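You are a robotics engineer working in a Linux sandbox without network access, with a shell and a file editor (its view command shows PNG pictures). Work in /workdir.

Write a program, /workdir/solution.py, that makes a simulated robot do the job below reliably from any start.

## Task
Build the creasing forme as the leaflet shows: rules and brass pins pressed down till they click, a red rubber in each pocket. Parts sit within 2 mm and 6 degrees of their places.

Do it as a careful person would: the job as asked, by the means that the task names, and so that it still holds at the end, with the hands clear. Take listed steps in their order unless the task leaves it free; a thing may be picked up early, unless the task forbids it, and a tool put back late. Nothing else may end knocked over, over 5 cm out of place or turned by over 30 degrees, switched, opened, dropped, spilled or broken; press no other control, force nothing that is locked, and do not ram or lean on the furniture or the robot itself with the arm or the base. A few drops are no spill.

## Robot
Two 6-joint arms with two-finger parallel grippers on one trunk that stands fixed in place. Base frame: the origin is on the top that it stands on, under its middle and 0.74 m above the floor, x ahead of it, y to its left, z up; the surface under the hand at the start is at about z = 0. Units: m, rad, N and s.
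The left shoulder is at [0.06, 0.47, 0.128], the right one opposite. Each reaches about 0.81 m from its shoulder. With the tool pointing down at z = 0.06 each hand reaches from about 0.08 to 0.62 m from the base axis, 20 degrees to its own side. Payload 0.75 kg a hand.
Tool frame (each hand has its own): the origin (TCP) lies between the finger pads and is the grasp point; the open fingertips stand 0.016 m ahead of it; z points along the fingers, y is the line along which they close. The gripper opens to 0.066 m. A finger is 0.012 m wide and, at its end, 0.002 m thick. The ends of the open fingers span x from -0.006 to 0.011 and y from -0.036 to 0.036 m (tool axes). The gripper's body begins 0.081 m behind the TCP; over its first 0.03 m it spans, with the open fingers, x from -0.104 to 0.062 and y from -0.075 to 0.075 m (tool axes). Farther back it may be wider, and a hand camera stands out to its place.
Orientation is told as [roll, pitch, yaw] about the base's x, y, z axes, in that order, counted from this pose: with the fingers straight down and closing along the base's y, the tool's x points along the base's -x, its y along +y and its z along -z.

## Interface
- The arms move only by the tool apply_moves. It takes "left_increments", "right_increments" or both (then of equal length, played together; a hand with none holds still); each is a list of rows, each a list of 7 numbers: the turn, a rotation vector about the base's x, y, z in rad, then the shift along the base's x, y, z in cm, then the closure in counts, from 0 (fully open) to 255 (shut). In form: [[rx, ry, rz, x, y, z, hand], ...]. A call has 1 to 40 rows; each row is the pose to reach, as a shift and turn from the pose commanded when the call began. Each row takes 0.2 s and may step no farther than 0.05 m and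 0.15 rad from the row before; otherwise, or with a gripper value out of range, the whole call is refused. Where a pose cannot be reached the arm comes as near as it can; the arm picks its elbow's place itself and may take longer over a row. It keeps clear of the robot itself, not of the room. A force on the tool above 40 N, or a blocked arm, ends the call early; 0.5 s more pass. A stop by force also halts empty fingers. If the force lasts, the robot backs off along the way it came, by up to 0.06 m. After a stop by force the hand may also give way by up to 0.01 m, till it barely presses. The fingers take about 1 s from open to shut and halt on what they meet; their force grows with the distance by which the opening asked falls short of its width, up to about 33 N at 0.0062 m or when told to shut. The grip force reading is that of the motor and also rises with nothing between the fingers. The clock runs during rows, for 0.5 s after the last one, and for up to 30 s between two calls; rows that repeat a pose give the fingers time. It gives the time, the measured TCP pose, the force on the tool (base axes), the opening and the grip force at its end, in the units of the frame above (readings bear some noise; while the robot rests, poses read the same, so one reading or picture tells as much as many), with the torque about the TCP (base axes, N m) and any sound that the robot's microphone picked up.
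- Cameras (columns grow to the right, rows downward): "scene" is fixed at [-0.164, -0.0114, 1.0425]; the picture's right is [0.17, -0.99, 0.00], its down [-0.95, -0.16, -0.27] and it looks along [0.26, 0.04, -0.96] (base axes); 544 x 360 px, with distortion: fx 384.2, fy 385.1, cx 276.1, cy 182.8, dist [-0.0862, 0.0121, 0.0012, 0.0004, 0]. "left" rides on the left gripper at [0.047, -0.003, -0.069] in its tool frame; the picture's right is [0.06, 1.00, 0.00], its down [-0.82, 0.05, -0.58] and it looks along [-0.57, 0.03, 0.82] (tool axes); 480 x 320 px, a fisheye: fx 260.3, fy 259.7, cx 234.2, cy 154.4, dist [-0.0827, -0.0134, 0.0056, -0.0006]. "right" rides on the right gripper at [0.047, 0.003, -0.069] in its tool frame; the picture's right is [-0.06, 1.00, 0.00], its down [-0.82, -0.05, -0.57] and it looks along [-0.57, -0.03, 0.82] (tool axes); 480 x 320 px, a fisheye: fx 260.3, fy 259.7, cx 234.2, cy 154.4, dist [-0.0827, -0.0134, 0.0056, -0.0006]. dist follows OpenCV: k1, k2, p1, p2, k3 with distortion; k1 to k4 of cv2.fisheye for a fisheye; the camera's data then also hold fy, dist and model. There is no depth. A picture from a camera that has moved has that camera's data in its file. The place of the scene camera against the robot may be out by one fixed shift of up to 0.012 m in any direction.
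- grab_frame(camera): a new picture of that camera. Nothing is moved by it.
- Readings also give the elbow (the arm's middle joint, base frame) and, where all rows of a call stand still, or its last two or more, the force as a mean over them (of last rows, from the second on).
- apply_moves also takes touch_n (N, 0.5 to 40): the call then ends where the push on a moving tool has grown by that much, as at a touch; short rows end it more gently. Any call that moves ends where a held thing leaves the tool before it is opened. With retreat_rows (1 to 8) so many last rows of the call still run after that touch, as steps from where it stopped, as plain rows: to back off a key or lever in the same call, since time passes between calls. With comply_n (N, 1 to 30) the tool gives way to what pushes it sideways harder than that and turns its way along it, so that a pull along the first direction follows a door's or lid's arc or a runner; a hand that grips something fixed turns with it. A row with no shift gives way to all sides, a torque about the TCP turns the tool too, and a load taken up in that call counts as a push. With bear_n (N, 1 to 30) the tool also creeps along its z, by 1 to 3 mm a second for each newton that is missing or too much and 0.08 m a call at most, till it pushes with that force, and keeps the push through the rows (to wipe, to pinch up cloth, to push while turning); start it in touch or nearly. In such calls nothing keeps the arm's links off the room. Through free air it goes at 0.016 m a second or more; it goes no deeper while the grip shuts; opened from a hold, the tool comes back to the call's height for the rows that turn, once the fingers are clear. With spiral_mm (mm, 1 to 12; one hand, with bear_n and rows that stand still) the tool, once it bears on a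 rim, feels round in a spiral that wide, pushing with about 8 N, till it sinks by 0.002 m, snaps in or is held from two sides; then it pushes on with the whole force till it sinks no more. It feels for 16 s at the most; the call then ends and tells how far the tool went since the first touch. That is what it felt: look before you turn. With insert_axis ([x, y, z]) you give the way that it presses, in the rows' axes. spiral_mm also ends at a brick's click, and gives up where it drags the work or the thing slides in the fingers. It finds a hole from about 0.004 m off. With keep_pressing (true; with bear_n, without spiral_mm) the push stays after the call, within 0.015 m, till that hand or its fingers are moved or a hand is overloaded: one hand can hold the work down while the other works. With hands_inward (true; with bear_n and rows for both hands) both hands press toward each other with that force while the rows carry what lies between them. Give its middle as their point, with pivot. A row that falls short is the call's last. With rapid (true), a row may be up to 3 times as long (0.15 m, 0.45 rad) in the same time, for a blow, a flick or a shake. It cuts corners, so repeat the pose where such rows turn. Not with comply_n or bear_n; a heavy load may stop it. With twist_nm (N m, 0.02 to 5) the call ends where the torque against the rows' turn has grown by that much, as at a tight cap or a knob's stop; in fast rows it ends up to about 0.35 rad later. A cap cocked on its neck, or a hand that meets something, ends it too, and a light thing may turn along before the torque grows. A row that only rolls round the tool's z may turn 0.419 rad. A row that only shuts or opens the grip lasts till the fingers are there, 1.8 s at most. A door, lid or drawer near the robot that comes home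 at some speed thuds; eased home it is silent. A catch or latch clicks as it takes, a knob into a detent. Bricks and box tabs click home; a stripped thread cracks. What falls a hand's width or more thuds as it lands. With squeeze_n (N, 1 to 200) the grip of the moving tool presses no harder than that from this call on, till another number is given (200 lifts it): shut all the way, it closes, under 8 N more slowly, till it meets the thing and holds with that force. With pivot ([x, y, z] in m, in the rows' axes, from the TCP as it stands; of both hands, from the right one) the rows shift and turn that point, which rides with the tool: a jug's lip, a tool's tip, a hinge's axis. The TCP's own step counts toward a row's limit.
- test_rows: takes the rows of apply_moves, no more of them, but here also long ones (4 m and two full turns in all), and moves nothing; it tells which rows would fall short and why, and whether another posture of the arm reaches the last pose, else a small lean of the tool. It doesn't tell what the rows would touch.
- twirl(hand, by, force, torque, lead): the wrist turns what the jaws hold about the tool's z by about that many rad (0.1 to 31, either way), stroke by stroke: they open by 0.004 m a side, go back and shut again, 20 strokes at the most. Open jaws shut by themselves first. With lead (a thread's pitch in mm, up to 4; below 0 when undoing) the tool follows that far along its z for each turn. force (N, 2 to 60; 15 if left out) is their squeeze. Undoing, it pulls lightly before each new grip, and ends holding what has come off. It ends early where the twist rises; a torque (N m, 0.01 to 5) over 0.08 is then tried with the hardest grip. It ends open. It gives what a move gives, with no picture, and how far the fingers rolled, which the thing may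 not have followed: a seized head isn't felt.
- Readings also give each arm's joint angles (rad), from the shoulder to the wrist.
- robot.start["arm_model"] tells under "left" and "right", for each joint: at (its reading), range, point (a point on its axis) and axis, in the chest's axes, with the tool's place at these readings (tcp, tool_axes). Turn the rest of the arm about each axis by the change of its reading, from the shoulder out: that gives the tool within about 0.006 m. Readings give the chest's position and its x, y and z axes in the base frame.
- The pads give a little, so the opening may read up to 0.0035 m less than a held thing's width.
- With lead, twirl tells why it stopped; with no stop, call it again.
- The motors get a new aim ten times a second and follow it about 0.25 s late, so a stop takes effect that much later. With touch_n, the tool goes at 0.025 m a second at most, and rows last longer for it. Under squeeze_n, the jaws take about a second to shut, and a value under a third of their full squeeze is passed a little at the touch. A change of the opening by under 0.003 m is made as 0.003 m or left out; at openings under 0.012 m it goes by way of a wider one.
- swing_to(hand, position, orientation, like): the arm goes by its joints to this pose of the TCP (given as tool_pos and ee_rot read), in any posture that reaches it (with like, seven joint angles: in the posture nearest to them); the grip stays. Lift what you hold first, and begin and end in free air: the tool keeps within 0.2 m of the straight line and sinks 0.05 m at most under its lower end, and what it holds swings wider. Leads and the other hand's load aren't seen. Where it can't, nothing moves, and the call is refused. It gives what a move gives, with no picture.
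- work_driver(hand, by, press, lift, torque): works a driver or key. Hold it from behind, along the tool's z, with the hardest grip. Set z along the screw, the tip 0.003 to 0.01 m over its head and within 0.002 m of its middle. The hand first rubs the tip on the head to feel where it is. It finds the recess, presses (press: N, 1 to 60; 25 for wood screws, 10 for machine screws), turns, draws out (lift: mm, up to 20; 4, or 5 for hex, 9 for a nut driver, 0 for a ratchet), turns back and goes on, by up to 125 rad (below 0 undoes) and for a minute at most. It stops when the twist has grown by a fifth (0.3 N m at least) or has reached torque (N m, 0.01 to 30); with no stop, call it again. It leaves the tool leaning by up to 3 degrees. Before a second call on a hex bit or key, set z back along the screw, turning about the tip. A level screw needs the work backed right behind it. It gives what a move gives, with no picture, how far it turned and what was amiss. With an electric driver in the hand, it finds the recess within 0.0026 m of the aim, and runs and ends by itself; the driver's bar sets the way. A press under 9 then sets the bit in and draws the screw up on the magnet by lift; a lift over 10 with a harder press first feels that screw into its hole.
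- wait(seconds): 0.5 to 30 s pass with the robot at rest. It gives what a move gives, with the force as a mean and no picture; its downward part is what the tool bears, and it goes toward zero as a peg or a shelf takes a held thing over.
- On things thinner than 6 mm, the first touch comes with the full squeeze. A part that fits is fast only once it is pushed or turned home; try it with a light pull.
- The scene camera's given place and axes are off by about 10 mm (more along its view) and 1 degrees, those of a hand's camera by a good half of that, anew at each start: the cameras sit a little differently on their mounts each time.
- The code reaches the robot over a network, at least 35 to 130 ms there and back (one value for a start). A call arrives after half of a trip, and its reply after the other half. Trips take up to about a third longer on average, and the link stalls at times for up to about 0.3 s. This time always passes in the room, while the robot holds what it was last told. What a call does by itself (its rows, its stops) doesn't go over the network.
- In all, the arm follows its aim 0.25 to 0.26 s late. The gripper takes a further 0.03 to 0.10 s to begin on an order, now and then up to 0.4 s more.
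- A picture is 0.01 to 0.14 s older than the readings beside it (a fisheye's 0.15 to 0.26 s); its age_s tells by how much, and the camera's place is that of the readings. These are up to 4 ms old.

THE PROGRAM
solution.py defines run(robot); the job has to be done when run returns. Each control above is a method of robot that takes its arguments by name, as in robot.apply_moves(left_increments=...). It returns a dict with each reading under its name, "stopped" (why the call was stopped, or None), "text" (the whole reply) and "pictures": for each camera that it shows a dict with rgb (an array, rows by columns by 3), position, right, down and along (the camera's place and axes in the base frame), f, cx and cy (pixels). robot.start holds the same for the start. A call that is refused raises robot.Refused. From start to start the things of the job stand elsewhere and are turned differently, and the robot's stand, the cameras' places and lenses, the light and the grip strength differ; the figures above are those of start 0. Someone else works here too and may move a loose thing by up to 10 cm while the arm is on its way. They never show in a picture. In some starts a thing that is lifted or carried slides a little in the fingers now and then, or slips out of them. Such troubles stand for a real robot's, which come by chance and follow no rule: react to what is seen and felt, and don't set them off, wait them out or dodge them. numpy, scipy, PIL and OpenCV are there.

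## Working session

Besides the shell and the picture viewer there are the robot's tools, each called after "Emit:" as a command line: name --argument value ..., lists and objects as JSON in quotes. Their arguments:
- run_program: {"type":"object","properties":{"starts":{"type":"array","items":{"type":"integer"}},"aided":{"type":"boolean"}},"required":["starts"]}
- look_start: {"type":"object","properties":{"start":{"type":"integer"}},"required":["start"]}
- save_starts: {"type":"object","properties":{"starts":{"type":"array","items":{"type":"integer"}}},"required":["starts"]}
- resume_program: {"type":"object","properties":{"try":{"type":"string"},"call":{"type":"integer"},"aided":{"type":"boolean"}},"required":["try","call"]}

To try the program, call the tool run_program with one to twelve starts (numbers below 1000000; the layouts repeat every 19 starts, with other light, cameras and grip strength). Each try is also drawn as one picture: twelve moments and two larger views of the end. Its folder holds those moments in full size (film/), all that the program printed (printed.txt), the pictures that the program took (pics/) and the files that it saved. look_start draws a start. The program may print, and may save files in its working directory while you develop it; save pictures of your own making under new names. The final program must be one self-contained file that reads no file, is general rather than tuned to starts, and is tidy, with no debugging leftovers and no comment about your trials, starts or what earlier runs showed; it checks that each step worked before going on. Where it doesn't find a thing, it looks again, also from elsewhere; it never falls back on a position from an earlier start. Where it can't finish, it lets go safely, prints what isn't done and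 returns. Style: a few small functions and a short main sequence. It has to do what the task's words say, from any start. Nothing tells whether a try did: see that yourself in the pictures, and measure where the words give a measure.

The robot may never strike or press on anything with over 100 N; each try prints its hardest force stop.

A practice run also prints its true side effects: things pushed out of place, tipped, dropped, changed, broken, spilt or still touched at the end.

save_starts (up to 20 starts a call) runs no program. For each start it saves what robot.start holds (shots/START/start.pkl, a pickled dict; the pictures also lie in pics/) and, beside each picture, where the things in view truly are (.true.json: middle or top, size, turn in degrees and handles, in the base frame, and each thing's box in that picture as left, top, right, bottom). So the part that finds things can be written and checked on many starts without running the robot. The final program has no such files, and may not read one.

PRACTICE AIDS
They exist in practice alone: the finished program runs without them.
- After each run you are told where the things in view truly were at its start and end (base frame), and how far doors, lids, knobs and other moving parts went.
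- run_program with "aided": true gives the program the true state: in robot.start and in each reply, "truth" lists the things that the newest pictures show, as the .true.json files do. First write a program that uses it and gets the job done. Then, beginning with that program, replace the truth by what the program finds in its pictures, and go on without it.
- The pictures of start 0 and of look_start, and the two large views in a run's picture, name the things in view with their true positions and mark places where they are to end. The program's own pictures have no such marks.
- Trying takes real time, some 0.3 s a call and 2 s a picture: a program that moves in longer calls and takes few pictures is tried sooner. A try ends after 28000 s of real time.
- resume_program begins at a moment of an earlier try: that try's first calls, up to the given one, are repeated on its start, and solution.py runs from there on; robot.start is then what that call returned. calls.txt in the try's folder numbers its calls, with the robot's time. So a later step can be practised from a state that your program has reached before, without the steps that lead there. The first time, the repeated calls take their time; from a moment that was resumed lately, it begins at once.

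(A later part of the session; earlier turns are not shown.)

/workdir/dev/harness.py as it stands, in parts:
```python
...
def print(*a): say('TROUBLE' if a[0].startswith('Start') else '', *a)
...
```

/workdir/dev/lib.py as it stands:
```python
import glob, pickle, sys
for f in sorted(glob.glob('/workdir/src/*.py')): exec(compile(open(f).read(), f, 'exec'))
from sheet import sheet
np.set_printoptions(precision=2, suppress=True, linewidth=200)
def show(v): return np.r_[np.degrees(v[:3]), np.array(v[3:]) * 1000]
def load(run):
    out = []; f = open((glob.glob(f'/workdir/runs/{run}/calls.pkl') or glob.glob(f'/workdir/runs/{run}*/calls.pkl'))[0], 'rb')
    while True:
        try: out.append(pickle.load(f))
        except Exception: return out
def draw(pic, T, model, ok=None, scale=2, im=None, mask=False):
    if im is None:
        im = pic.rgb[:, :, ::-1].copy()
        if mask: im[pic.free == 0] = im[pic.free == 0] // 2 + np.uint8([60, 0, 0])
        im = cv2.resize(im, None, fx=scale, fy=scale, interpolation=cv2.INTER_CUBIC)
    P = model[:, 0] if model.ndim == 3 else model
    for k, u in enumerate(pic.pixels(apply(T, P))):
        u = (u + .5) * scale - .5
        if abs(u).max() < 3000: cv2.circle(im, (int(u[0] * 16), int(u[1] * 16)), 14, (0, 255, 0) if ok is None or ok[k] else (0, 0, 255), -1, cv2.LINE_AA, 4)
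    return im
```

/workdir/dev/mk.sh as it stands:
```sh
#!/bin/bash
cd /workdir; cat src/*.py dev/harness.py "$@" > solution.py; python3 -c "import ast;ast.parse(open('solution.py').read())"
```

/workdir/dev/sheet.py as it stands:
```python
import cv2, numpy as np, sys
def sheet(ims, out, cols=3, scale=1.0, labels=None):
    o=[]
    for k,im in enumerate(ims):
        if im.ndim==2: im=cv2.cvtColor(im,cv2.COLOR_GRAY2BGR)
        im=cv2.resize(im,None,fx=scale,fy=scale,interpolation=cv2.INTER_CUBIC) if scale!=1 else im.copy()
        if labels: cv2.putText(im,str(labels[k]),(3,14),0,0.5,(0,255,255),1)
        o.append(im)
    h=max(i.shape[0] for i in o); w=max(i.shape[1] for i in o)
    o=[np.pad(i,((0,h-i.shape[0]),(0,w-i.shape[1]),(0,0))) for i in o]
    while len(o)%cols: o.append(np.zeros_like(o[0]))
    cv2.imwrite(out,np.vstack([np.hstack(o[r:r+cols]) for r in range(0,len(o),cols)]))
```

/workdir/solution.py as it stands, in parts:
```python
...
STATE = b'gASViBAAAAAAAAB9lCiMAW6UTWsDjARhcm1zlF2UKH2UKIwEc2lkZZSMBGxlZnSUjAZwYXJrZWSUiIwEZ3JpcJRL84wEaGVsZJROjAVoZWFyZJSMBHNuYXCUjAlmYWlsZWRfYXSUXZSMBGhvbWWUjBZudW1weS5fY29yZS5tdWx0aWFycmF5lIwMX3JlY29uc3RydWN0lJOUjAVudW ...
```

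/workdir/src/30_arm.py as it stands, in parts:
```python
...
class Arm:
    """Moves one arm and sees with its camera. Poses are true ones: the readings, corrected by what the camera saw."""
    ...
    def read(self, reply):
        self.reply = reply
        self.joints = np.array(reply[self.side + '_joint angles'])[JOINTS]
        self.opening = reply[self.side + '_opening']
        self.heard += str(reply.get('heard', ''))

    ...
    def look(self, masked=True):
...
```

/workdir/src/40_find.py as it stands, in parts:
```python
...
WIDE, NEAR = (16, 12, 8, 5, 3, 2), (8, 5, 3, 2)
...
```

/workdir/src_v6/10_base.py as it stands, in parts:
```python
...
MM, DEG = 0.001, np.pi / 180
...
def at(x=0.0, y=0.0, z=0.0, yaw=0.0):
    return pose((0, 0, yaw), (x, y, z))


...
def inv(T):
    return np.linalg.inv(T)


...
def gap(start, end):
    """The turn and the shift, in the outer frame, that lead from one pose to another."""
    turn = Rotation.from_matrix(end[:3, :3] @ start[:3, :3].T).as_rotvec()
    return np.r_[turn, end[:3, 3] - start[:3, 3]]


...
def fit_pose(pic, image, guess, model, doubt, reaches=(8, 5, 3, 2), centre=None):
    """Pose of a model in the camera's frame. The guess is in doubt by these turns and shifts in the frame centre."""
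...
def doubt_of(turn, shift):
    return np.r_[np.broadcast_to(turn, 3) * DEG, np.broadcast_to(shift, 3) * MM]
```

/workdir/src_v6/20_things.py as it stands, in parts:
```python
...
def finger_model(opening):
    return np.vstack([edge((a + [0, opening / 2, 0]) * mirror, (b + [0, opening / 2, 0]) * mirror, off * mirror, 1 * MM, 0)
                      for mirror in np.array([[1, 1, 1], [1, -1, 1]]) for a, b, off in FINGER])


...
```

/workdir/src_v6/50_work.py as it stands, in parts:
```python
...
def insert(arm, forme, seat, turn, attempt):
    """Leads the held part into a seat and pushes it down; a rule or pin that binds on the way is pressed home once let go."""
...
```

Emit:
resume_program --try "034_start415" --call 875 --aided true

```text
start 415: the program ran to its end; ended at 1283 s after 324 calls; force stops 0; side effects: none; picture: runs/035_start415/film.png
truly, at the start (base frame, m): ejection rubber middle [0.025, -0.092, 0.009], turned -86.0 degrees; ejection rubber middle [0.144, -0.305, 0.009], turned -129.0 degrees; ejection rubber middle [0.069, -0.227, 0.009], turned -96.0 degrees; ejection rubber middle [0.016, -0.252, 0.009], turned -101.0 degrees; long creasing rule middle [0.261, 0.37, 0.022], turned -54.0 degrees; long creasing rule middle [0.282, 0.341, 0.022], turned -54.0 degrees; long creasing rule middle [0.304, 0.312, 0.022], turned -54.0 degrees; long creasing rule middle [0.325, 0.283, 0.022], turned -54.0 degrees; medium creasing rule middle [0.215, -0.224, 0.022], turned -89.0 degrees; medium creasing rule middle [0.251, -0.224, 0.022], turned -89.0 degrees; medium creasing rule middle [0.287, -0.223, 0.022], turned -89.0 degrees; medium creasing rule middle [0.323, -0.223, 0.022], turned -89.0 degrees; short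 creasing rule middle [0.216, -0.298, 0.022], turned -89.0 degrees; short creasing rule middle [0.252, -0.298, 0.022], turned -89.0 degrees; short creasing rule middle [0.288, -0.297, 0.022], turned -89.0 degrees; short creasing rule middle [0.324, -0.297, 0.022], turned -89.0 degrees
truly, at the end (base frame, m): ejection rubber middle [0.175, -0.02, 0.021], turned 90.0 degrees; ejection rubber middle [0.175, -0.07, 0.021], turned 90.0 degrees; ejection rubber middle [0.175, 0.08, 0.021], turned -90.0 degrees; ejection rubber middle [0.175, 0.03, 0.021], turned 90.0 degrees; long creasing rule middle [0.175, -0.05, 0.017], turned -90.0 degrees; long creasing rule middle [0.175, 0.01, 0.017], turned -90.0 degrees; long creasing rule middle [0.175, 0.05, 0.017], turned -90.0 degrees; long creasing rule middle [0.175, 0.11, 0.017], turned 90.0 degrees; medium creasing rule middle [0.26, 0.08, 0.017], turned -90.0 degrees; medium creasing rule middle [0.09, -0.02, 0.017], turned -90.0 degrees; medium creasing rule middle [0.222, 0.08, 0.017], turned -90.0 degrees; medium creasing rule middle [0.128, -0.02, 0.017], turned -90.0 degrees; short creasing rule middle [0.128, 0.03, 0.017], turned -90.0 degrees; short creasing rule middle [0.222, -0.07, 0.017], turned -90.0 degrees; short creasing rule middle [0.128, -0.07, 0.017], turned -90.0 degrees; short creasing rule middle [0.222, 0.03, 0.017], turned 90.0 degrees
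```

```bash
cd /workdir && grep -v "^      \|stage\|heard: snap" runs/035_start415/out.txt | cut -c1-190 | head -22; grep "^END" runs/035_start415/out.txt | cut -c1-60; for s in 409 413 426; do grep -B4 TROUBLE runs/034_start$s/out.txt | grep -v "^      " | cut -c1-170; done; python3 dev/ent.py 034 2>&1 | tail -8 | cut -c1-200
```

```text
checkpoint 875
rubber 96 1.0 [  0.18   0.13   2.43 -14.01 -70.4   16.02]
rubber [('right', 6.1, 35, array([30.,  0.]))] True 930.8
  closed rubber [ 0.35  0.2  -0.58  0.33 -0.01  0.17] opening 0.0148
    * 945.2 right hand out of reach, approached as far as the arm can: row 6 (row 6: the arm would meet the robot's body; short by 0.013 m and 0.087 rad)
  failed the arm fell short
    * 946.0 right hand out of reach, approached as far as the arm can: row 1 (row 1: the arm would meet the robot's body; short by 0.004 m and 0.017 rad)
  failed the arm fell short
  tamp [-0.25 -0.87  0.73  0.63 -3.75 -2.46] ejecti [0.197, -0.024, 0.026] y91 t0 [0.017, 0.035] dz12.0
  hold 0.401 -0.4 0.0 ejecti [0.198, -0.021, 0.049] y90 t0 [0.04, 0.058] dz11.8
  off [ 0.   -1.07  0.    0.66  0.   -2.5 ]
  enter 1 4 [-1 -1] q2 1.57 miss
  pushed 6.6 left 0.2  ejecti [0.175, -0.021, 0.021] y91 t0 [0.012, 0.03] dz12.7
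  placed 1  ejecti [0.175, -0.02, 0.021] y90 t0 [0.012, 0.03] dz55.3
checkpoint 919
rubber 90 0.94 [  -0.06   -0.27  140.78  154.39 -305.34   16.31]
rubber [('right', 0.1, 0, array([80.,  0.]))] True 992.6
  closed rubber [-0.14  0.11  0.51 -0.39  0.59  0.35] opening 0.0148
  tamp [-0.27  0.4  -0.24 -0.01 -1.2  -2.25] ejecti [0.196, -0.071, 0.026] y89 t1 [0.017, 0.035] dz15.7
  hold 0.335 -1.4 0.0 ejecti [0.194, -0.07, 0.049] y90 t0 [0.04, 0.058] dz15.4
  off [ 0.    0.29  0.    1.08  0.   -1.9 ]
  enter 0 4 [-1 -1] q2 1.99 miss
END [] ej:30/0 ej:30/0 ej:30/0 ej:30/0 lo:28/0 lo:28/0 lo:28
  closed long rule [-0.12  0.08  0.07 -0.31 -0.14  0.41] opening 0.0018
    * 301.7 stopped in row 6 (left hand): the held thing left the tool; the commanded pose is now the measured one
  failed stopped in row 6 (left hand): the held thing left the tool; the commanded pose is now the measured one
LOST? 0.0  (array([0.26, 0.27, 0.1 ]), [([0.175, -0.05, 0.017], -90.0, 0, [0.005, 0.028]), ([0.175, 0.01, 0.017], -90.0, 0, [0.005, 0.028]), ([0.175, 0.05, 0.017], -90.0,
TROUBLE Starting afresh: stopped in row 6 (left hand): the held thing left the tool; the commanded pose is now the measured one.
rubber 74 0.77 [ -0.16  -0.05 -30.12 279.39 213.37  17.31]
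rubber [('left', 2.5, 0, array([-20.,   0.]))] True 957.2
  failed the rubber was not seen
TROUBLE Starting afresh: the rubber was not seen.
rubber [('right', 0.0, 0, array([-20.,   0.]))] True 757.9
  failed the rubber was not seen
TROUBLE Starting afresh: the rubber was not seen.
('medium rule', 'first') {'OK': 34, 'slid': 7, 'nosink': 5}
('medium rule', 'odd') {'OK': 7, 'nosink': 4, 'slid': 2}
('rubber', 'even') {'OK': 2}
('rubber', 'first') {'nosink': 3, 'OK': 42}
('rubber', 'odd') {'nopush': 1, 'nosink': 1, 'OK': 1}
('short rule', 'even') {'OK': 1}
('short rule', 'first') {'OK': 39, 'nosink': 6, 'slid': 1}
('short rule', 'odd') {'OK': 6, 'nosink': 1}
```

```bash
cd /workdir && dev/mk.sh && grep -c "^STATE" solution.py
```

```text
0
```

Emit:
run_program --starts '[404,571,572,574,576,577,579,581,582,583,587,588]' --aided true

```text
start 404: the program ran to its end; ended at 2865 s after 2553 calls; force stops 0; side effects: none; picture: runs/036_start404/film.png
truly, at the start (base frame, m): ejection rubber middle [0.562, 0.158, 0.009], turned 129.0 degrees; ejection rubber middle [0.562, 0.217, 0.009], turned 102.0 degrees; ejection rubber middle [0.598, 0.274, 0.009], turned 126.0 degrees; ejection rubber middle [0.541, 0.373, 0.009], turned 103.0 degrees; long creasing rule middle [0.36, -0.373, 0.022], turned 72.0 degrees; long creasing rule middle [0.371, -0.338, 0.022], turned 72.0 degrees; long creasing rule middle [0.382, -0.304, 0.022], turned 72.0 degrees; long creasing rule middle [0.393, -0.27, 0.022], turned 72.0 degrees; medium creasing rule middle [0.455, 0.27, 0.022], turned 89.0 degrees; medium creasing rule middle [0.419, 0.27, 0.022], turned 89.0 degrees; medium creasing rule middle [0.383, 0.271, 0.022], turned 89.0 degrees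; medium creasing rule middle [0.347, 0.272, 0.022], turned 89.0 degrees; short creasing rule middle [0.457, 0.344, 0.022], turned 89.0 degrees; short creasing rule middle [0.421, 0.344, 0.022], turned 89.0 degrees; short creasing rule middle [0.385, 0.345, 0.022], turned 89.0 degrees; short creasing rule middle [0.349, 0.346, 0.022], turned 89.0 degrees
truly, at the end (base frame, m): ejection rubber middle [0.425, 0.02, 0.021], turned 90.0 degrees; ejection rubber middle [0.425, -0.08, 0.021], turned 90.0 degrees; ejection rubber middle [0.425, 0.07, 0.021], turned 89.0 degrees; ejection rubber middle [0.425, -0.03, 0.021], turned 90.0 degrees; long creasing rule middle [0.425, 0.05, 0.017], turned -90.0 degrees; long creasing rule middle [0.425, -0.01, 0.017], turned -90.0 degrees; long creasing rule middle [0.425, -0.05, 0.017], turned 90.0 degrees; long creasing rule middle [0.425, -0.11, 0.017], turned 90.0 degrees; medium creasing rule middle [0.378, -0.08, 0.017], turned 90.0 degrees; medium creasing rule middle [0.472, 0.02, 0.017], turned 90.0 degrees; medium creasing rule middle [0.51, 0.02, 0.017], turned -90.0 degrees; medium creasing rule middle [0.34, -0.08, 0.017], turned 90.0 degrees; short creasing rule middle [0.378, -0.03, 0.017], turned 90.0 degrees; short creasing rule middle [0.472, 0.07, 0.017], turned 90.0 degrees; short creasing rule middle [0.378, 0.07, 0.017], turned 90.0 degrees; short creasing rule middle [0.472, -0.03, 0.017], turned 90.0 degrees

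start 571: the program ran to its end; ended at 1423 s after 1341 calls; force stops 0; side effects: none; picture: runs/036_start571/film.png
truly, at the start (base frame, m): ejection rubber middle [0.032, -0.115, 0.009], turned -63.0 degrees; ejection rubber middle [0.002, -0.272, 0.009], turned -66.0 degrees; ejection rubber middle [0.073, -0.222, 0.009], turned -53.0 degrees; ejection rubber middle [0.061, -0.329, 0.009], turned -67.0 degrees; long creasing rule middle [0.202, 0.383, 0.022], turned -54.0 degrees; long creasing rule middle [0.223, 0.354, 0.022], turned -54.0 degrees; long creasing rule middle [0.244, 0.325, 0.022], turned -54.0 degrees; long creasing rule middle [0.266, 0.296, 0.022], turned -54.0 degrees; medium creasing rule middle [0.176, -0.31, 0.022], turned -68.0 degrees; medium creasing rule middle [0.209, -0.297, 0.022], turned -68.0 degrees; medium creasing rule middle [0.242, -0.283, 0.022], turned -68.0 degrees; medium creasing rule middle [0.276, -0.27, 0.022], turned -68.0 degrees; short creasing rule middle [0.204, -0.379, 0.022], turned -68.0 degrees; short creasing rule middle [0.237, -0.365, 0.022], turned -68.0 degrees; short creasing rule middle [0.27, -0.352, 0.022], turned -68.0 degrees; short creasing rule middle [0.304, -0.338, 0.022], turned -68.0 degrees
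truly, at the end (base frame, m): ejection rubber middle [0.175, 0.08, 0.021], turned -90.0 degrees; ejection rubber middle [0.175, -0.02, 0.021], turned -91.0 degrees; ejection rubber middle [0.175, 0.03, 0.021], turned -90.0 degrees; long creasing rule middle [0.175, 0.11, 0.017], turned -90.0 degrees; long creasing rule middle [0.175, -0.05, 0.017], turned -90.0 degrees; long creasing rule middle [0.175, 0.01, 0.017], turned -90.0 degrees; long creasing rule middle [0.175, 0.05, 0.017], turned -90.0 degrees; medium creasing rule middle [0.26, 0.08, 0.017], turned -90.0 degrees; medium creasing rule middle [0.222, 0.08, 0.017], turned -90.0 degrees; short creasing rule middle [0.222, -0.07, 0.017], turned -90.0 degrees; short creasing rule middle [0.128, 0.03, 0.017], turned -90.0 degrees; brass lay pin middle [0.087, 0.095, 0.018], turned -39.0 degrees; brass lay pin middle [0.193, -0.109, 0.017], turned 7.0 degrees; long rule holder middle [0.214, 0.33, 0.009], turned -53.0 degrees; short rule holder middle [0.237, -0.32, 0.009], turned -68.0 degrees; little tea carton middle [0.24, 0.811, 0.027], turned -94.0 degrees

start 572: the program ran to its end; ended at 1424 s after 1354 calls; force stops 0; side effects: none; picture: runs/036_start572/film.png
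truly, at the start (base frame, m): ejection rubber middle [0.091, -0.15, 0.009], turned -55.0 degrees; ejection rubber middle [0.017, -0.121, 0.009], turned -69.0 degrees; ejection rubber middle [0.017, -0.198, 0.009], turned -85.0 degrees; ejection rubber middle [0.09, -0.276, 0.009], turned -62.0 degrees; long creasing rule middle [0.169, 0.337, 0.022], turned -65.0 degrees; long creasing rule middle [0.184, 0.305, 0.022], turned -65.0 degrees; long creasing rule middle [0.199, 0.272, 0.022], turned -65.0 degrees; long creasing rule middle [0.214, 0.239, 0.022], turned -65.0 degrees; medium creasing rule middle [0.15, -0.26, 0.022], turned -79.0 degrees; medium creasing rule middle [0.186, -0.253, 0.022], turned -79.0 degrees; medium creasing rule middle [0.221, -0.246, 0.022], turned -79.0 degrees; medium creasing rule middle [0.256, -0.239, 0.022], turned -79.0 degrees; short creasing rule middle [0.165, -0.332, 0.022], turned -79.0 degrees; short creasing rule middle [0.2, -0.325, 0.022], turned -79.0 degrees; short creasing rule middle [0.236, -0.318, 0.022], turned -79.0 degrees; short creasing rule middle [0.271, -0.311, 0.022], turned -79.0 degrees
truly, at the end (base frame, m): ejection rubber middle [0.175, 0.08, 0.021], turned -90.0 degrees; ejection rubber middle [0.175, -0.02, 0.021], turned -90.0 degrees; ejection rubber middle [0.175, -0.07, 0.021], turned 90.0 degrees; ejection rubber middle [0.175, 0.03, 0.021], turned -90.0 degrees; long creasing rule middle [0.175, -0.05, 0.017], turned -90.0 degrees; long creasing rule middle [0.175, 0.01, 0.017], turned -90.0 degrees; long creasing rule middle [0.175, 0.05, 0.017], turned -90.0 degrees; long creasing rule middle [0.175, 0.11, 0.017], turned -90.0 degrees; medium creasing rule middle [0.222, 0.08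, 0.017], turned -90.0 degrees; medium creasing rule middle [0.09, -0.02, 0.017], turned -90.0 degrees; medium creasing rule middle [0.26, 0.08, 0.017], turned -90.0 degrees; short creasing rule middle [0.222, -0.07, 0.017], turned -90.0 degrees; short creasing rule middle [0.222, 0.03, 0.017], turned -90.0 degrees; short creasing rule middle [0.128, -0.07, 0.017], turned -90.0 degrees; brass lay pin middle [0.087, 0.095, 0.017], turned -76.0 degrees; brass lay pin middle [0.193, -0.109, 0.017], turned -31.0 degrees

start 574: the program ran to its end; ended at 1364 s after 1344 calls; force stops 0; side effects: none; picture: runs/036_start574/film.png
truly, at the start (base frame, m): ejection rubber middle [0.033, -0.192, 0.009], turned -88.0 degrees; ejection rubber middle [0.018, -0.126, 0.009], turned -62.0 degrees; ejection rubber middle [-0.014, -0.268, 0.009], turned -74.0 degrees; ejection rubber middle [0.039, -0.286, 0.009], turned -104.0 degrees; long creasing rule middle [0.291, 0.296, 0.022], turned -87.0 degrees; long creasing rule middle [0.293, 0.26, 0.022], turned -87.0 degrees; long creasing rule middle [0.295, 0.224, 0.022], turned -87.0 degrees; long creasing rule middle [0.297, 0.188, 0.022], turned -87.0 degrees; medium creasing rule middle [0.176, -0.223, 0.022], turned -119.0 degrees; medium creasing rule middle [0.207, -0.24, 0.022], turned -119.0 degrees; medium creasing rule middle [0.239, -0.258, 0.022], turned -119.0 degrees; medium creasing rule middle [0.27, -0.275, 0.022], turned -119.0 degrees; short creasing rule middle [0.14, -0.288, 0.022], turned -119.0 degrees; short creasing rule middle [0.171, -0.305, 0.022], turned -119.0 degrees; short creasing rule middle [0.203, -0.322, 0.022], turned -119.0 degrees; short creasing rule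 middle [0.234, -0.34, 0.022], turned -119.0 degrees
truly, at the end (base frame, m): ejection rubber middle [0.175, 0.03, 0.021], turned 90.0 degrees; ejection rubber middle [0.175, -0.07, 0.021], turned -90.0 degrees; ejection rubber middle [0.175, -0.02, 0.021], turned 90.0 degrees; ejection rubber middle [0.175, 0.08, 0.021], turned 90.0 degrees; long creasing rule middle [0.175, -0.05, 0.017], turned -90.0 degrees; long creasing rule middle [0.175, 0.11, 0.017], turned 90.0 degrees; long creasing rule middle [0.175, 0.01, 0.017], turned 90.0 degrees; long creasing rule middle [0.175, 0.05, 0.017], turned 90.0 degrees; medium creasing rule middle [0.128, -0.02, 0.017], turned -90.0 degrees; medium creasing rule middle [0.09, -0.02, 0.017], turned -90.0 degrees; medium creasing rule middle [0.26, 0.08, 0.017], turned -90.0 degrees; medium creasing rule middle [0.222, 0.08, 0.017], turned -90.0 degrees; short creasing rule middle [0.222, -0.07, 0.017], turned -90.0 degrees; short creasing rule middle [0.128, 0.03, 0.017], turned -90.0 degrees; short creasing rule middle [0.128, -0.07, 0.017], turned -90.0 degrees; short creasing rule middle [0.222, 0.03, 0.017], turned -90.0 degrees

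start 576: the program ran to its end; ended at 1471 s after 1374 calls; force stops 0; side effects: none; picture: runs/036_start576/film.png
truly, at the start (base frame, m): ejection rubber middle [0.067, -0.202, 0.009], turned -47.0 degrees; ejection rubber middle [0.097, -0.158, 0.009], turned -113.0 degrees; ejection rubber middle [0.093, -0.26, 0.009], turned -103.0 degrees; long creasing rule middle [0.222, 0.39, 0.022], turned -76.0 degrees; long creasing rule middle [0.231, 0.355, 0.022], turned -76.0 degrees; long creasing rule middle [0.239, 0.32, 0.022], turned -76.0 degrees; long creasing rule middle [0.248, 0.285, 0.022], turned -76.0 degrees; medium creasing rule middle [0.211, -0.226, 0.022], turned -105.0 degrees; medium creasing rule middle [0.245, -0.235, 0.022], turned -105.0 degrees; medium creasing rule middle [0.28, -0.245, 0.022], turned -105.0 degrees; medium creasing rule middle [0.315, -0.254, 0.022], turned -105.0 degrees; short creasing rule middle [0.191, -0.298, 0.022], turned -105.0 degrees; short creasing rule middle [0.226, -0.307, 0.022], turned -105.0 degrees; short creasing rule middle [0.261, -0.316, 0.022], turned -105.0 degrees; short creasing rule middle [0.296, -0.326, 0.022], turned -105.0 degrees; brass lay pin middle [0.149, 0.362, 0.022], turned -76.0 degrees
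truly, at the end (base frame, m): ejection rubber middle [0.175, -0.02, 0.021], turned -90.0 degrees; ejection rubber middle [0.175, 0.03, 0.021], turned 90.0 degrees; ejection rubber middle [0.175, -0.07, 0.021], turned -90.0 degrees; ejection rubber middle [0.175, 0.08, 0.021], turned -90.0 degrees; long creasing rule middle [0.175, -0.05, 0.017], turned -90.0 degrees; long creasing rule middle [0.175, 0.01, 0.017], turned -90.0 degrees; long creasing rule middle [0.175, 0.05, 0.017], turned -90.0 degrees; long creasing rule middle [0.175, 0.11, 0.017], turned -90.0 degrees; medium creasing rule middle [0.222, 0.08, 0.017], turned -90.0 degrees; medium creasing rule middle [0.26, 0.08, 0.017], turned -90.0 degrees; medium creasing rule middle [0.09, -0.02, 0.017], turned -90.0 degrees; medium creasing rule middle [0.128, -0.02, 0.017], turned 90.0 degrees; short creasing rule middle [0.222, -0.07, 0.017], turned -90.0 degrees; short creasing rule middle [0.128, -0.07, 0.017], turned -90.0 degrees; short creasing rule middle [0.128, 0.03, 0.017], turned -90.0 degrees; short creasing rule middle [0.222, 0.03, 0.017], turned -91.0 degrees

start 577: the program ran to its end; ended at 1352 s after 1326 calls; force stops 0; side effects: none; picture: runs/036_start577/film.png
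truly, at the start (base frame, m): ejection rubber middle [0.068, -0.207, 0.009], turned -115.0 degrees; ejection rubber middle [0.007, -0.247, 0.009], turned -67.0 degrees; ejection rubber middle [0.136, -0.281, 0.009], turned -110.0 degrees; long creasing rule middle [0.265, 0.387, 0.022], turned -76.0 degrees; long creasing rule middle [0.274, 0.352, 0.022], turned -76.0 degrees; long creasing rule middle [0.282, 0.317, 0.022], turned -76.0 degrees; long creasing rule middle [0.291, 0.282, 0.022], turned -76.0 degrees; medium creasing rule middle [0.196, -0.257, 0.022], turned -88.0 degrees; medium creasing rule middle [0.232, -0.256, 0.022], turned -88.0 degrees; medium creasing rule middle [0.268, -0.254, 0.022], turned -88.0 degrees; medium creasing rule middle [0.304, -0.253, 0.022], turned -88.0 degrees; short creasing rule middle [0.199, -0.331, 0.022], turned -88.0 degrees; short creasing rule middle [0.235, -0.33, 0.022], turned -88.0 degrees; short creasing rule middle [0.271, -0.328, 0.022], turned -88.0 degrees; short creasing rule middle [0.307, -0.327, 0.022], turned -88.0 degrees; brass lay pin middle [0.192, 0.36, 0.022], turned -76.0 degrees
truly, at the end (base frame, m): ejection rubber middle [0.175, 0.08, 0.021], turned -90.0 degrees; ejection rubber middle [0.175, 0.03, 0.021], turned -90.0 degrees; ejection rubber middle [0.175, -0.07, 0.021], turned -90.0 degrees; ejection rubber middle [0.175, -0.02, 0.021], turned 90.0 degrees; long creasing rule middle [0.175, -0.05, 0.017], turned -90.0 degrees; long creasing rule middle [0.175, 0.01, 0.017], turned -90.0 degrees; long creasing rule middle [0.175, 0.05, 0.017], turned -90.0 degrees; long creasing rule middle [0.175, 0.11, 0.017], turned 90.0 degrees; medium creasing rule middle [0.09, -0.02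, 0.017], turned -90.0 degrees; medium creasing rule middle [0.26, 0.08, 0.017], turned -90.0 degrees; medium creasing rule middle [0.222, 0.08, 0.017], turned -90.0 degrees; medium creasing rule middle [0.128, -0.02, 0.017], turned -90.0 degrees; short creasing rule middle [0.128, -0.07, 0.017], turned -90.0 degrees; short creasing rule middle [0.222, -0.07, 0.017], turned -90.0 degrees; short creasing rule middle [0.128, 0.03, 0.017], turned -90.0 degrees; brass lay pin middle [0.087, 0.095, 0.017], turned -128.0 degrees

start 579: the program ran to its end; ended at 1242 s after 1100 calls; force stops 0; side effects: none; picture: runs/036_start579/film.png
truly, at the start (base frame, m): ejection rubber middle [0.01, -0.209, 0.009], turned -45.0 degrees; ejection rubber middle [0.002, -0.273, 0.009], turned -115.0 degrees; ejection rubber middle [0.082, -0.282, 0.009], turned -68.0 degrees; ejection rubber middle [0.067, -0.353, 0.009], turned -113.0 degrees; long creasing rule middle [0.29, 0.354, 0.022], turned -116.0 degrees; long creasing rule middle [0.275, 0.322, 0.022], turned -116.0 degrees; long creasing rule middle [0.259, 0.289, 0.022], turned -116.0 degrees; long creasing rule middle [0.244, 0.257, 0.022], turned -116.0 degrees; medium creasing rule middle [0.154, -0.224, 0.022], turned -98.0 degrees; medium creasing rule middle [0.19, -0.229, 0.022], turned -98.0 degrees; medium creasing rule middle [0.226, -0.234, 0.022], turned -98.0 degrees; medium creasing rule middle [0.261, -0.239, 0.022], turned -98.0 degrees; short creasing rule middle [0.144, -0.297, 0.022], turned -98.0 degrees; short creasing rule middle [0.18, -0.302, 0.022], turned -98.0 degrees; short creasing rule middle [0.216, -0.307, 0.022], turned -98.0 degrees; short creasing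 rule middle [0.251, -0.312, 0.022], turned -98.0 degrees
truly, at the end (base frame, m): ejection rubber middle [0.175, -0.02, 0.021], turned -90.0 degrees; ejection rubber middle [0.175, -0.07, 0.021], turned 90.0 degrees; ejection rubber middle [0.175, 0.08, 0.021], turned -90.0 degrees; ejection rubber middle [0.175, 0.03, 0.021], turned 90.0 degrees; long creasing rule middle [0.175, 0.05, 0.017], turned -90.0 degrees; long creasing rule middle [0.175, 0.01, 0.017], turned -90.0 degrees; long creasing rule middle [0.175, 0.11, 0.017], turned -90.0 degrees; long creasing rule middle [0.175, -0.05, 0.017], turned -90.0 degrees; medium creasing rule middle [0.26, 0.08, 0.017], turned -90.0 degrees; medium creasing rule middle [0.222, 0.08, 0.017], turned -90.0 degrees; medium creasing rule middle [0.128, -0.02, 0.017], turned -90.0 degrees; medium creasing rule middle [0.09, -0.02, 0.017], turned -90.0 degrees; short creasing rule middle [0.222, -0.07, 0.017], turned -90.0 degrees; short creasing rule middle [0.128, -0.07, 0.017], turned -90.0 degrees; short creasing rule middle [0.222, 0.03, 0.017], turned -90.0 degrees; brass lay pin middle [0.087, 0.095, 0.017], turned -170.0 degrees

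start 581: the program ran to its end; ended at 1162 s after 1066 calls; force stops 0; side effects: none; picture: runs/036_start581/film.png
truly, at the start (base frame, m): ejection rubber middle [0.101, -0.204, 0.009], turned -60.0 degrees; ejection rubber middle [0.159, -0.235, 0.009], turned -128.0 degrees; ejection rubber middle [0.135, -0.281, 0.009], turned -47.0 degrees; ejection rubber middle [0.075, -0.255, 0.009], turned -57.0 degrees; long creasing rule middle [0.249, 0.337, 0.022], turned -50.0 degrees; long creasing rule middle [0.272, 0.31, 0.022], turned -50.0 degrees; long creasing rule middle [0.295, 0.282, 0.022], turned -50.0 degrees; long creasing rule middle [0.318, 0.255, 0.022], turned -50.0 degrees; medium creasing rule middle [0.24, -0.216, 0.022], turned -92.0 degrees; medium creasing rule middle [0.276, -0.217, 0.022], turned -92.0 degrees; medium creasing rule middle [0.312, -0.218, 0.022], turned -92.0 degrees; medium creasing rule middle [0.348, -0.219, 0.022], turned -92.0 degrees; short creasing rule middle [0.237, -0.289, 0.022], turned -92.0 degrees; short creasing rule middle [0.273, -0.291, 0.022], turned -92.0 degrees; short creasing rule middle [0.309, -0.292, 0.022], turned -92.0 degrees; short creasing rule middle [0.345, -0.293, 0.022], turned -92.0 degrees
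truly, at the end (base frame, m): ejection rubber middle [0.175, 0.03, 0.021], turned -90.0 degrees; ejection rubber middle [0.175, 0.08, 0.021], turned -90.0 degrees; ejection rubber middle [0.175, -0.02, 0.021], turned -90.0 degrees; ejection rubber middle [0.175, -0.07, 0.021], turned -90.0 degrees; long creasing rule middle [0.175, -0.05, 0.017], turned -90.0 degrees; long creasing rule middle [0.175, 0.01, 0.017], turned -90.0 degrees; long creasing rule middle [0.175, 0.05, 0.017], turned -90.0 degrees; long creasing rule middle [0.175, 0.11, 0.017], turned 90.0 degrees; medium creasing rule middle [0.26, 0.08, 0.017], turned -90.0 degrees; medium creasing rule middle [0.222, 0.08, 0.017], turned -90.0 degrees; medium creasing rule middle [0.09, -0.02, 0.017], turned -90.0 degrees; medium creasing rule middle [0.128, -0.02, 0.017], turned -90.0 degrees; short creasing rule middle [0.222, 0.03, 0.017], turned -90.0 degrees; short creasing rule middle [0.222, -0.07, 0.017], turned -90.0 degrees; short creasing rule middle [0.128, 0.03, 0.017], turned 90.0 degrees; short creasing rule middle [0.128, -0.07, 0.017], turned 90.0 degrees

start 582: the program ran to its end; ended at 1214 s after 1118 calls; force stops 0; side effects: none; picture: runs/036_start582/film.png
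truly, at the start (base frame, m): ejection rubber middle [0.163, 0.119, 0.009], turned 95.0 degrees; ejection rubber middle [0.346, 0.098, 0.009], turned 52.0 degrees; ejection rubber middle [0.252, 0.139, 0.009], turned 140.0 degrees; ejection rubber middle [0.318, 0.321, 0.009], turned 100.0 degrees; long creasing rule middle [0.206, -0.371, 0.022], turned 98.0 degrees; long creasing rule middle [0.201, -0.335, 0.022], turned 98.0 degrees; long creasing rule middle [0.196, -0.3, 0.022], turned 98.0 degrees; long creasing rule middle [0.191, -0.264, 0.022], turned 98.0 degrees; medium creasing rule middle [0.194, 0.255, 0.022], turned 108.0 degrees; medium creasing rule middle [0.16, 0.244, 0.022], turned 108.0 degrees; medium creasing rule middle [0.126, 0.233, 0.022], turned 108.0 degrees; medium creasing rule middle [0.091, 0.222, 0.022], turned 108.0 degrees; short creasing rule middle [0.172, 0.326, 0.022], turned 108.0 degrees; short creasing rule middle [0.138, 0.315, 0.022], turned 108.0 degrees; short creasing rule middle [0.103, 0.304, 0.022], turned 108.0 degrees; short creasing rule middle [0.069, 0.293, 0.022], turned 108.0 degrees
truly, at the end (base frame, m): ejection rubber middle [0.175, -0.13, 0.021], turned 90.0 degrees; ejection rubber middle [0.175, -0.03, 0.021], turned 90.0 degrees; ejection rubber middle [0.175, -0.08, 0.021], turned 90.0 degrees; ejection rubber middle [0.175, 0.02, 0.021], turned 90.0 degrees; long creasing rule middle [0.175, 0.0, 0.017], turned 90.0 degrees; long creasing rule middle [0.175, -0.06, 0.017], turned 90.0 degrees; long creasing rule middle [0.175, -0.1, 0.017], turned 90.0 degrees; long creasing rule middle [0.175, -0.16, 0.017], turned 90.0 degrees; medium creasing rule middle [0.222, -0.03, 0.017], turned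 90.0 degrees; medium creasing rule middle [0.26, -0.03, 0.017], turned 90.0 degrees; medium creasing rule middle [0.128, -0.13, 0.017], turned 90.0 degrees; short creasing rule middle [0.222, -0.08, 0.017], turned 90.0 degrees; short creasing rule middle [0.222, 0.02, 0.017], turned 90.0 degrees; brass lay pin middle [0.263, -0.145, 0.017], turned 120.0 degrees; brass lay pin middle [0.263, 0.04, 0.017], turned 119.0 degrees; long rule holder middle [0.22, -0.317, 0.009], turned 98.0 degrees

start 583: the program ran to its end; ended at 1099 s after 1092 calls; force stops 0; side effects: none; picture: runs/036_start583/film.png
truly, at the start (base frame, m): ejection rubber middle [0.317, 0.09, 0.009], turned 63.0 degrees; ejection rubber middle [0.257, 0.16, 0.009], turned 99.0 degrees; ejection rubber middle [0.345, 0.254, 0.009], turned 75.0 degrees; ejection rubber middle [0.274, 0.218, 0.009], turned 123.0 degrees; long creasing rule middle [0.199, -0.356, 0.022], turned 59.0 degrees; long creasing rule middle [0.218, -0.325, 0.022], turned 59.0 degrees; long creasing rule middle [0.236, -0.294, 0.022], turned 59.0 degrees; long creasing rule middle [0.255, -0.263, 0.022], turned 59.0 degrees; medium creasing rule middle [0.16, 0.164, 0.022], turned 97.0 degrees; medium creasing rule middle [0.124, 0.16, 0.022], turned 97.0 degrees; medium creasing rule middle [0.088, 0.156, 0.022], turned 97.0 degrees; medium creasing rule middle [0.053, 0.151, 0.022], turned 97.0 degrees; short creasing rule middle [0.151, 0.238, 0.022], turned 97.0 degrees; short creasing rule middle [0.115, 0.234, 0.022], turned 97.0 degrees; short creasing rule middle [0.079, 0.229, 0.022], turned 97.0 degrees; short creasing rule middle [0.044, 0.225, 0.022], turned 97.0 degrees
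truly, at the end (base frame, m): ejection rubber middle [0.175, -0.13, 0.021], turned 90.0 degrees; ejection rubber middle [0.175, -0.08, 0.021], turned 90.0 degrees; ejection rubber middle [0.175, 0.02, 0.021], turned 90.0 degrees; ejection rubber middle [0.175, -0.03, 0.021], turned 90.0 degrees; long creasing rule middle [0.175, 0.0, 0.017], turned 90.0 degrees; long creasing rule middle [0.175, -0.06, 0.017], turned 90.0 degrees; long creasing rule middle [0.175, -0.1, 0.017], turned 90.0 degrees; long creasing rule middle [0.175, -0.16, 0.017], turned 90.0 degrees; medium creasing rule middle [0.09, -0.13, 0.017], turned 90.0 degrees; medium creasing rule middle [0.26, -0.03, 0.017], turned 90.0 degrees; medium creasing rule middle [0.222, -0.03, 0.017], turned 90.0 degrees; medium creasing rule middle [0.128, -0.13, 0.017], turned 90.0 degrees; short creasing rule middle [0.128, 0.02, 0.017], turned 90.0 degrees; short creasing rule middle [0.128, -0.08, 0.017], turned 90.0 degrees; short creasing rule middle [0.222, -0.08, 0.017], turned 90.0 degrees; short creasing rule middle [0.222, 0.02, 0.017], turned 90.0 degrees

start 587: the program ran to its end; ended at 5188 s after 2256 calls; force stops 0; side effects: none; picture: runs/036_start587/film.png
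truly, at the start (base frame, m): ejection rubber middle [0.022, -0.178, 0.009], turned -93.0 degrees; ejection rubber middle [-0.001, -0.224, 0.009], turned -92.0 degrees; ejection rubber middle [0.041, -0.32, 0.009], turned -92.0 degrees; ejection rubber middle [0.127, -0.348, 0.009], turned -127.0 degrees; long creasing rule middle [0.116, 0.317, 0.022], turned -99.0 degrees; long creasing rule middle [0.111, 0.281, 0.022], turned -99.0 degrees; long creasing rule middle [0.105, 0.245, 0.022], turned -99.0 degrees; long creasing rule middle [0.1, 0.21, 0.022], turned -99.0 degrees; medium creasing rule middle [0.207, -0.252, 0.022], turned -63.0 degrees; medium creasing rule middle [0.239, -0.236, 0.022], turned -63.0 degrees; medium creasing rule middle [0.271, -0.219, 0.022], turned -63.0 degrees; medium creasing rule middle [0.303, -0.203, 0.022], turned -63.0 degrees; short creasing rule middle [0.24, -0.318, 0.022], turned -63.0 degrees; short creasing rule middle [0.272, -0.302, 0.022], turned -63.0 degrees; short creasing rule middle [0.304, -0.286, 0.022], turned -63.0 degrees; short creasing rule middle [0.336, -0.269, 0.022], turned -63.0 degrees
truly, at the end (base frame, m): ejection rubber middle [0.022, -0.178, 0.009], turned -93.0 degrees; ejection rubber middle [-0.001, -0.224, 0.009], turned -92.0 degrees; ejection rubber middle [0.041, -0.32, 0.009], turned -92.0 degrees; ejection rubber middle [0.127, -0.348, 0.009], turned -127.0 degrees; long creasing rule middle [0.116, 0.317, 0.022], turned -99.0 degrees; long creasing rule middle [0.111, 0.281, 0.022], turned -99.0 degrees; long creasing rule middle [0.105, 0.245, 0.022], turned -99.0 degrees; long creasing rule middle [0.1, 0.21, 0.022], turned -99.0 degrees; medium creasing rule middle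 [0.207, -0.252, 0.022], turned -63.0 degrees; medium creasing rule middle [0.239, -0.236, 0.022], turned -63.0 degrees; medium creasing rule middle [0.271, -0.219, 0.022], turned -63.0 degrees; medium creasing rule middle [0.303, -0.203, 0.022], turned -63.0 degrees; short creasing rule middle [0.24, -0.318, 0.022], turned -63.0 degrees; short creasing rule middle [0.272, -0.302, 0.022], turned -63.0 degrees; short creasing rule middle [0.304, -0.286, 0.022], turned -63.0 degrees; short creasing rule middle [0.336, -0.269, 0.022], turned -63.0 degrees

start 588: the program ran to its end; ended at 1156 s after 1112 calls; force stops 0; side effects: none; picture: runs/036_start588/film.png
truly, at the start (base frame, m): ejection rubber middle [0.016, -0.107, 0.009], turned -78.0 degrees; ejection rubber middle [0.135, -0.275, 0.009], turned -93.0 degrees; ejection rubber middle [0.132, -0.324, 0.009], turned -87.0 degrees; ejection rubber middle [0.091, -0.267, 0.009], turned -89.0 degrees; long creasing rule middle [0.15, 0.318, 0.022], turned -95.0 degrees; long creasing rule middle [0.147, 0.282, 0.022], turned -95.0 degrees; long creasing rule middle [0.143, 0.247, 0.022], turned -95.0 degrees; long creasing rule middle [0.14, 0.211, 0.022], turned -95.0 degrees; medium creasing rule middle [0.208, -0.27, 0.022], turned -86.0 degrees; medium creasing rule middle [0.244, -0.268, 0.022], turned -86.0 degrees; medium creasing rule middle [0.28, -0.265, 0.022], turned -86.0 degrees; medium creasing rule middle [0.316, -0.262, 0.022], turned -86.0 degrees; short creasing rule middle [0.214, -0.344, 0.022], turned -86.0 degrees; short creasing rule middle [0.249, -0.342, 0.022], turned -86.0 degrees; short creasing rule middle [0.285, -0.339, 0.022], turned -86.0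 degrees; short creasing rule middle [0.321, -0.336, 0.022], turned -86.0 degrees
truly, at the end (base frame, m): ejection rubber middle [0.175, -0.07, 0.021], turned -90.0 degrees; ejection rubber middle [0.175, 0.03, 0.021], turned -90.0 degrees; ejection rubber middle [0.175, 0.08, 0.021], turned -90.0 degrees; ejection rubber middle [0.175, -0.02, 0.021], turned -90.0 degrees; long creasing rule middle [0.175, 0.11, 0.017], turned -90.0 degrees; long creasing rule middle [0.175, -0.05, 0.017], turned -90.0 degrees; long creasing rule middle [0.175, 0.01, 0.017], turned -90.0 degrees; long creasing rule middle [0.175, 0.05, 0.017], turned -90.0 degrees; medium creasing rule middle [0.09, -0.02, 0.017], turned -90.0 degrees; medium creasing rule middle [0.26, 0.08, 0.017], turned -90.0 degrees; medium creasing rule middle [0.222, 0.08, 0.017], turned -90.0 degrees; medium creasing rule middle [0.128, -0.02, 0.017], turned 90.0 degrees; short creasing rule middle [0.222, 0.03, 0.017], turned -90.0 degrees; short creasing rule middle [0.128, -0.07, 0.017], turned -90.0 degrees; brass lay pin middle [0.087, 0.095, 0.017], turned -95.0 degrees; brass lay pin middle [0.087, -0.09, 0.018], turned -174.0 degrees
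```

```bash
cd /workdir; for d in runs/036_*; do echo "${d##*/} $(grep -c TROUBLE $d/out.txt) $(grep -c 'GAVE UP' $d/out.txt) $(grep '^END' $d/out.txt | cut -c1-40)"; done; echo; head -22 runs/036_start587/out.txt | cut -c1-150; grep "failed" runs/036_start587/out.txt | sort | uniq -c; grep "^fingers" runs/036_start587/out.txt | cut -c1-90 | head -8; echo; grep "failed" runs/036_start404/out.txt | sort | uniq -c
```

```text
036_start404 26 0 END ['brass pin'] ej:30/0 ej:30/0 ej:30/
036_start571 0 0 END [] ej:30/0 ej:30/0 ej:30/0 ej:30/0 l
036_start572 0 0 END [] ej:30/0 ej:30/0 ej:30/0 ej:30/0 l
036_start574 0 2 END [] ej:30/0 ej:30/0 ej:30/0 ej:30/0 l
036_start576 0 0 END [] ej:30/0 ej:30/0 ej:30/0 ej:30/0 l
036_start577 0 0 END [] ej:30/0 ej:30/0 ej:30/0 ej:30/0 l
036_start579 0 0 END [] ej:30/0 ej:30/0 ej:30/0 ej:30/0 l
036_start581 0 0 END [] ej:30/0 ej:30/0 ej:30/0 ej:30/0 l
036_start582 0 0 END [] ej:30/0 ej:30/0 ej:30/0 ej:30/0 l
036_start583 0 0 END [] ej:30/0 ej:30/0 ej:30/0 ej:30/0 l
036_start587 20 0 END ['long rule', 'long rule', 'long rul
036_start588 0 0 END [] ej:30/0 ej:30/0 ej:30/0 ej:30/0 l

checkpoint 0
survey forme 620 0.94 0.92 [ -1.52   0.81 -91.7  160.59  24.01  36.93]
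offsets [-0.    1.99  0.38 -1.48 -2.37  0.28] [172.41  17.97] -91.44623846890765 [0.03 0.04 0.   0.   0.   0.05]
fingers 95 0.5337078651685393 [  0.1    0.04  -0.42 -19.7   -5.22  -1.57]
  failed the fingers were not seen
survey forme 138 0.19 0.90 [  2.49   2.62  88.64 328.6   47.5    8.29]
survey forme 230 0.88 0.91 [ -1.15   0.46 -91.09 160.29   5.18  16.91]
offsets [-0.    1.77  0.09 -2.61 -1.93  0.34] [166.39   8.47] -90.73118399470677 [0.01 0.05 0.   0.   0.   0.04]
fingers 109 0.6123595505617978 [  0.06  -0.25  -0.11 -21.75  -2.41   9.14]
  failed the fingers were not seen
survey forme 713 0.99 0.94 [  1.09  -0.77 -91.24 180.72  19.07  21.18]
offsets [ 0.    1.98  0.39 -1.44 -2.29  0.2 ] [173.23  16.9 ] -91.43758824303796 [0.03 0.04 0.   0.   0.   0.05]
fingers 110 0.6179775280898876 [ -0.11  -0.22   0.72 -19.49   2.47  -0.48]
  failed the fingers were not seen
survey forme 151 0.21 0.74 [   6.74    2.25   23.63  291.98 -261.42    0.01]
survey forme 146 0.19 0.89 [  15.21    9.78 -156.42  311.68 -251.37   -4.28]
survey forme 161 0.29 0.83 [   5.45   -7.88  114.77  214.91 -210.75  -11.41]
  failed no board is where one seemed to be
survey forme 725 1.00 0.96 [ -0.06  -0.04 -91.48 172.6   16.02  18.32]
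offsets [-0.    2.01  0.4  -1.46 -2.27  0.24] [172.69  16.34] -91.44565813179373 [0.03 0.04 0.   0.   0.   0.05]
fingers 103 0.5786516853932584 [  0.08   0.09  -0.55 -19.1   -6.14  -4.74]
  failed the fingers were not seen
     97   failed no board is where one seemed to be
    166   failed the fingers were not seen
     20   failed the forme was not found
fingers 95 0.5337078651685393 [  0.1    0.04  -0.42 -19.7   -5.22  -1.57]
fingers 109 0.6123595505617978 [  0.06  -0.25  -0.11 -21.75  -2.41   9.14]
fingers 110 0.6179775280898876 [ -0.11  -0.22   0.72 -19.49   2.47  -0.48]
fingers 103 0.5786516853932584 [  0.08   0.09  -0.55 -19.1   -6.14  -4.74]
fingers 106 0.5955056179775281 [ -0.12  -0.3    0.55 -20.65   1.46   4.97]
fingers 169 0.949438202247191 [ 0.31 -0.13  0.05 -3.59 -1.87 -4.27]
fingers 112 0.6292134831460674 [ -0.11  -0.25   0.66 -19.81   2.17   1.1 ]
fingers 113 0.6348314606741573 [ -0.16  -0.15   0.7  -19.53   2.42  -0.63]

      1   failed no brass pin can be brought to its place
     27   failed no rubber is where one seemed to be
      1   failed the brass pin does not go down
     13   failed the brass pin was not gripped
      4   failed the corner does not sink into the seat
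      2   failed the corner slid over the seat
     10   failed the rubber was not found
      2   failed the rubber was not seen
```

```bash
cd /workdir && grep -h "^fingers" runs/03[2-6]_*/out.txt | awk '$3>0.78' | tr -d '[]' | awk '{for(i=7;i<=9;i++){s[i]+=$i;q[i]+=$i*$i; if($i*$i>m[i])m[i]=$i*$i};n++; if($3<lo||!lo)lo=$3} END{for(i=7;i<=9;i++) printf "mean %.1f rms %.1f max %.1f; ", s[i]/n, sqrt(q[i]/n), sqrt(m[i]); print n, lo}'
cat > dev/fing2.py <<'EOF'
import sys; sys.path.insert(0,'/workdir/dev')
import lib; from lib import *
f=open('/workdir/runs/036_start587/calls.pkl','rb'); L=[pickle.load(f) for _ in range(12)]
for j,(n,k,r) in enumerate(L): print(j,n,k.get('camera'),end='; ')
j=[j for j,(n,k,r) in enumerate(L) if n=='grab_frame' and k['camera']!='scene'][1]; side=L[j][1]['camera']
class R: start=L[0][2]; grab_frame=staticmethod(lambda camera: L[j][2])
arm=Arm(R,side); arm.read(L[j-1][2]); pic=arm.look(masked=False); model=finger_model(arm.opening)
guesses=[at(x*MM,y*MM,z*MM)@inv(arm.camera) for x,y,z in product(range(-30,31,6),range(-18,19,6),(-10,0,10))]
for d in (8,15):
    fits=sorted((fit_pose(pic,pic.light,T,model,doubt_of(0.6,d),WIDE) for T in guesses),key=lambda f:-f.hits.sum())
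    for f in fits[:3]: print(d,f.hits.sum(),round(f.share,2),show(gap(arm.camera,inv(f.pose))))
im=draw(pic,inv(arm.camera),model,np.zeros(len(model),bool),2); im=draw(pic,fits[0].pose,model,None,2,im); cv2.imwrite('/workdir/v/a.png',im)
EOF
python3 dev/fing2.py
```

```text
mean -1.5 rms 4.6 max 13.7; mean 0.0 rms 2.8 max 8.5; mean -0.2 rms 4.9 max 20.1; 149 0.8146067415730337
0 start None; 1 note None; 2 apply_moves None; 3 apply_moves None; 4 grab_frame scene; 5 apply_moves None; 6 grab_frame left; 7 apply_moves None; 8 grab_frame left; 9 apply_moves None; 10 grab_frame left; 11 apply_moves None; 8 107 0.6 [ -0.15  -0.27   0.49 -21.15   1.04   7.03]
8 106 0.6 [ -0.18  -0.25   0.48 -21.21   0.98   7.14]
8 100 0.56 [ -0.19  -0.07   0.85 -18.18   3.55  -7.06]
15 105 0.59 [ -0.16  -0.28   0.47 -21.2    0.98   7.29]
15 105 0.59 [ -0.16  -0.27   0.47 -21.21   0.97   7.31]
15 100 0.56 [ -0.17  -0.1    0.85 -18.19   3.55  -6.86]
```

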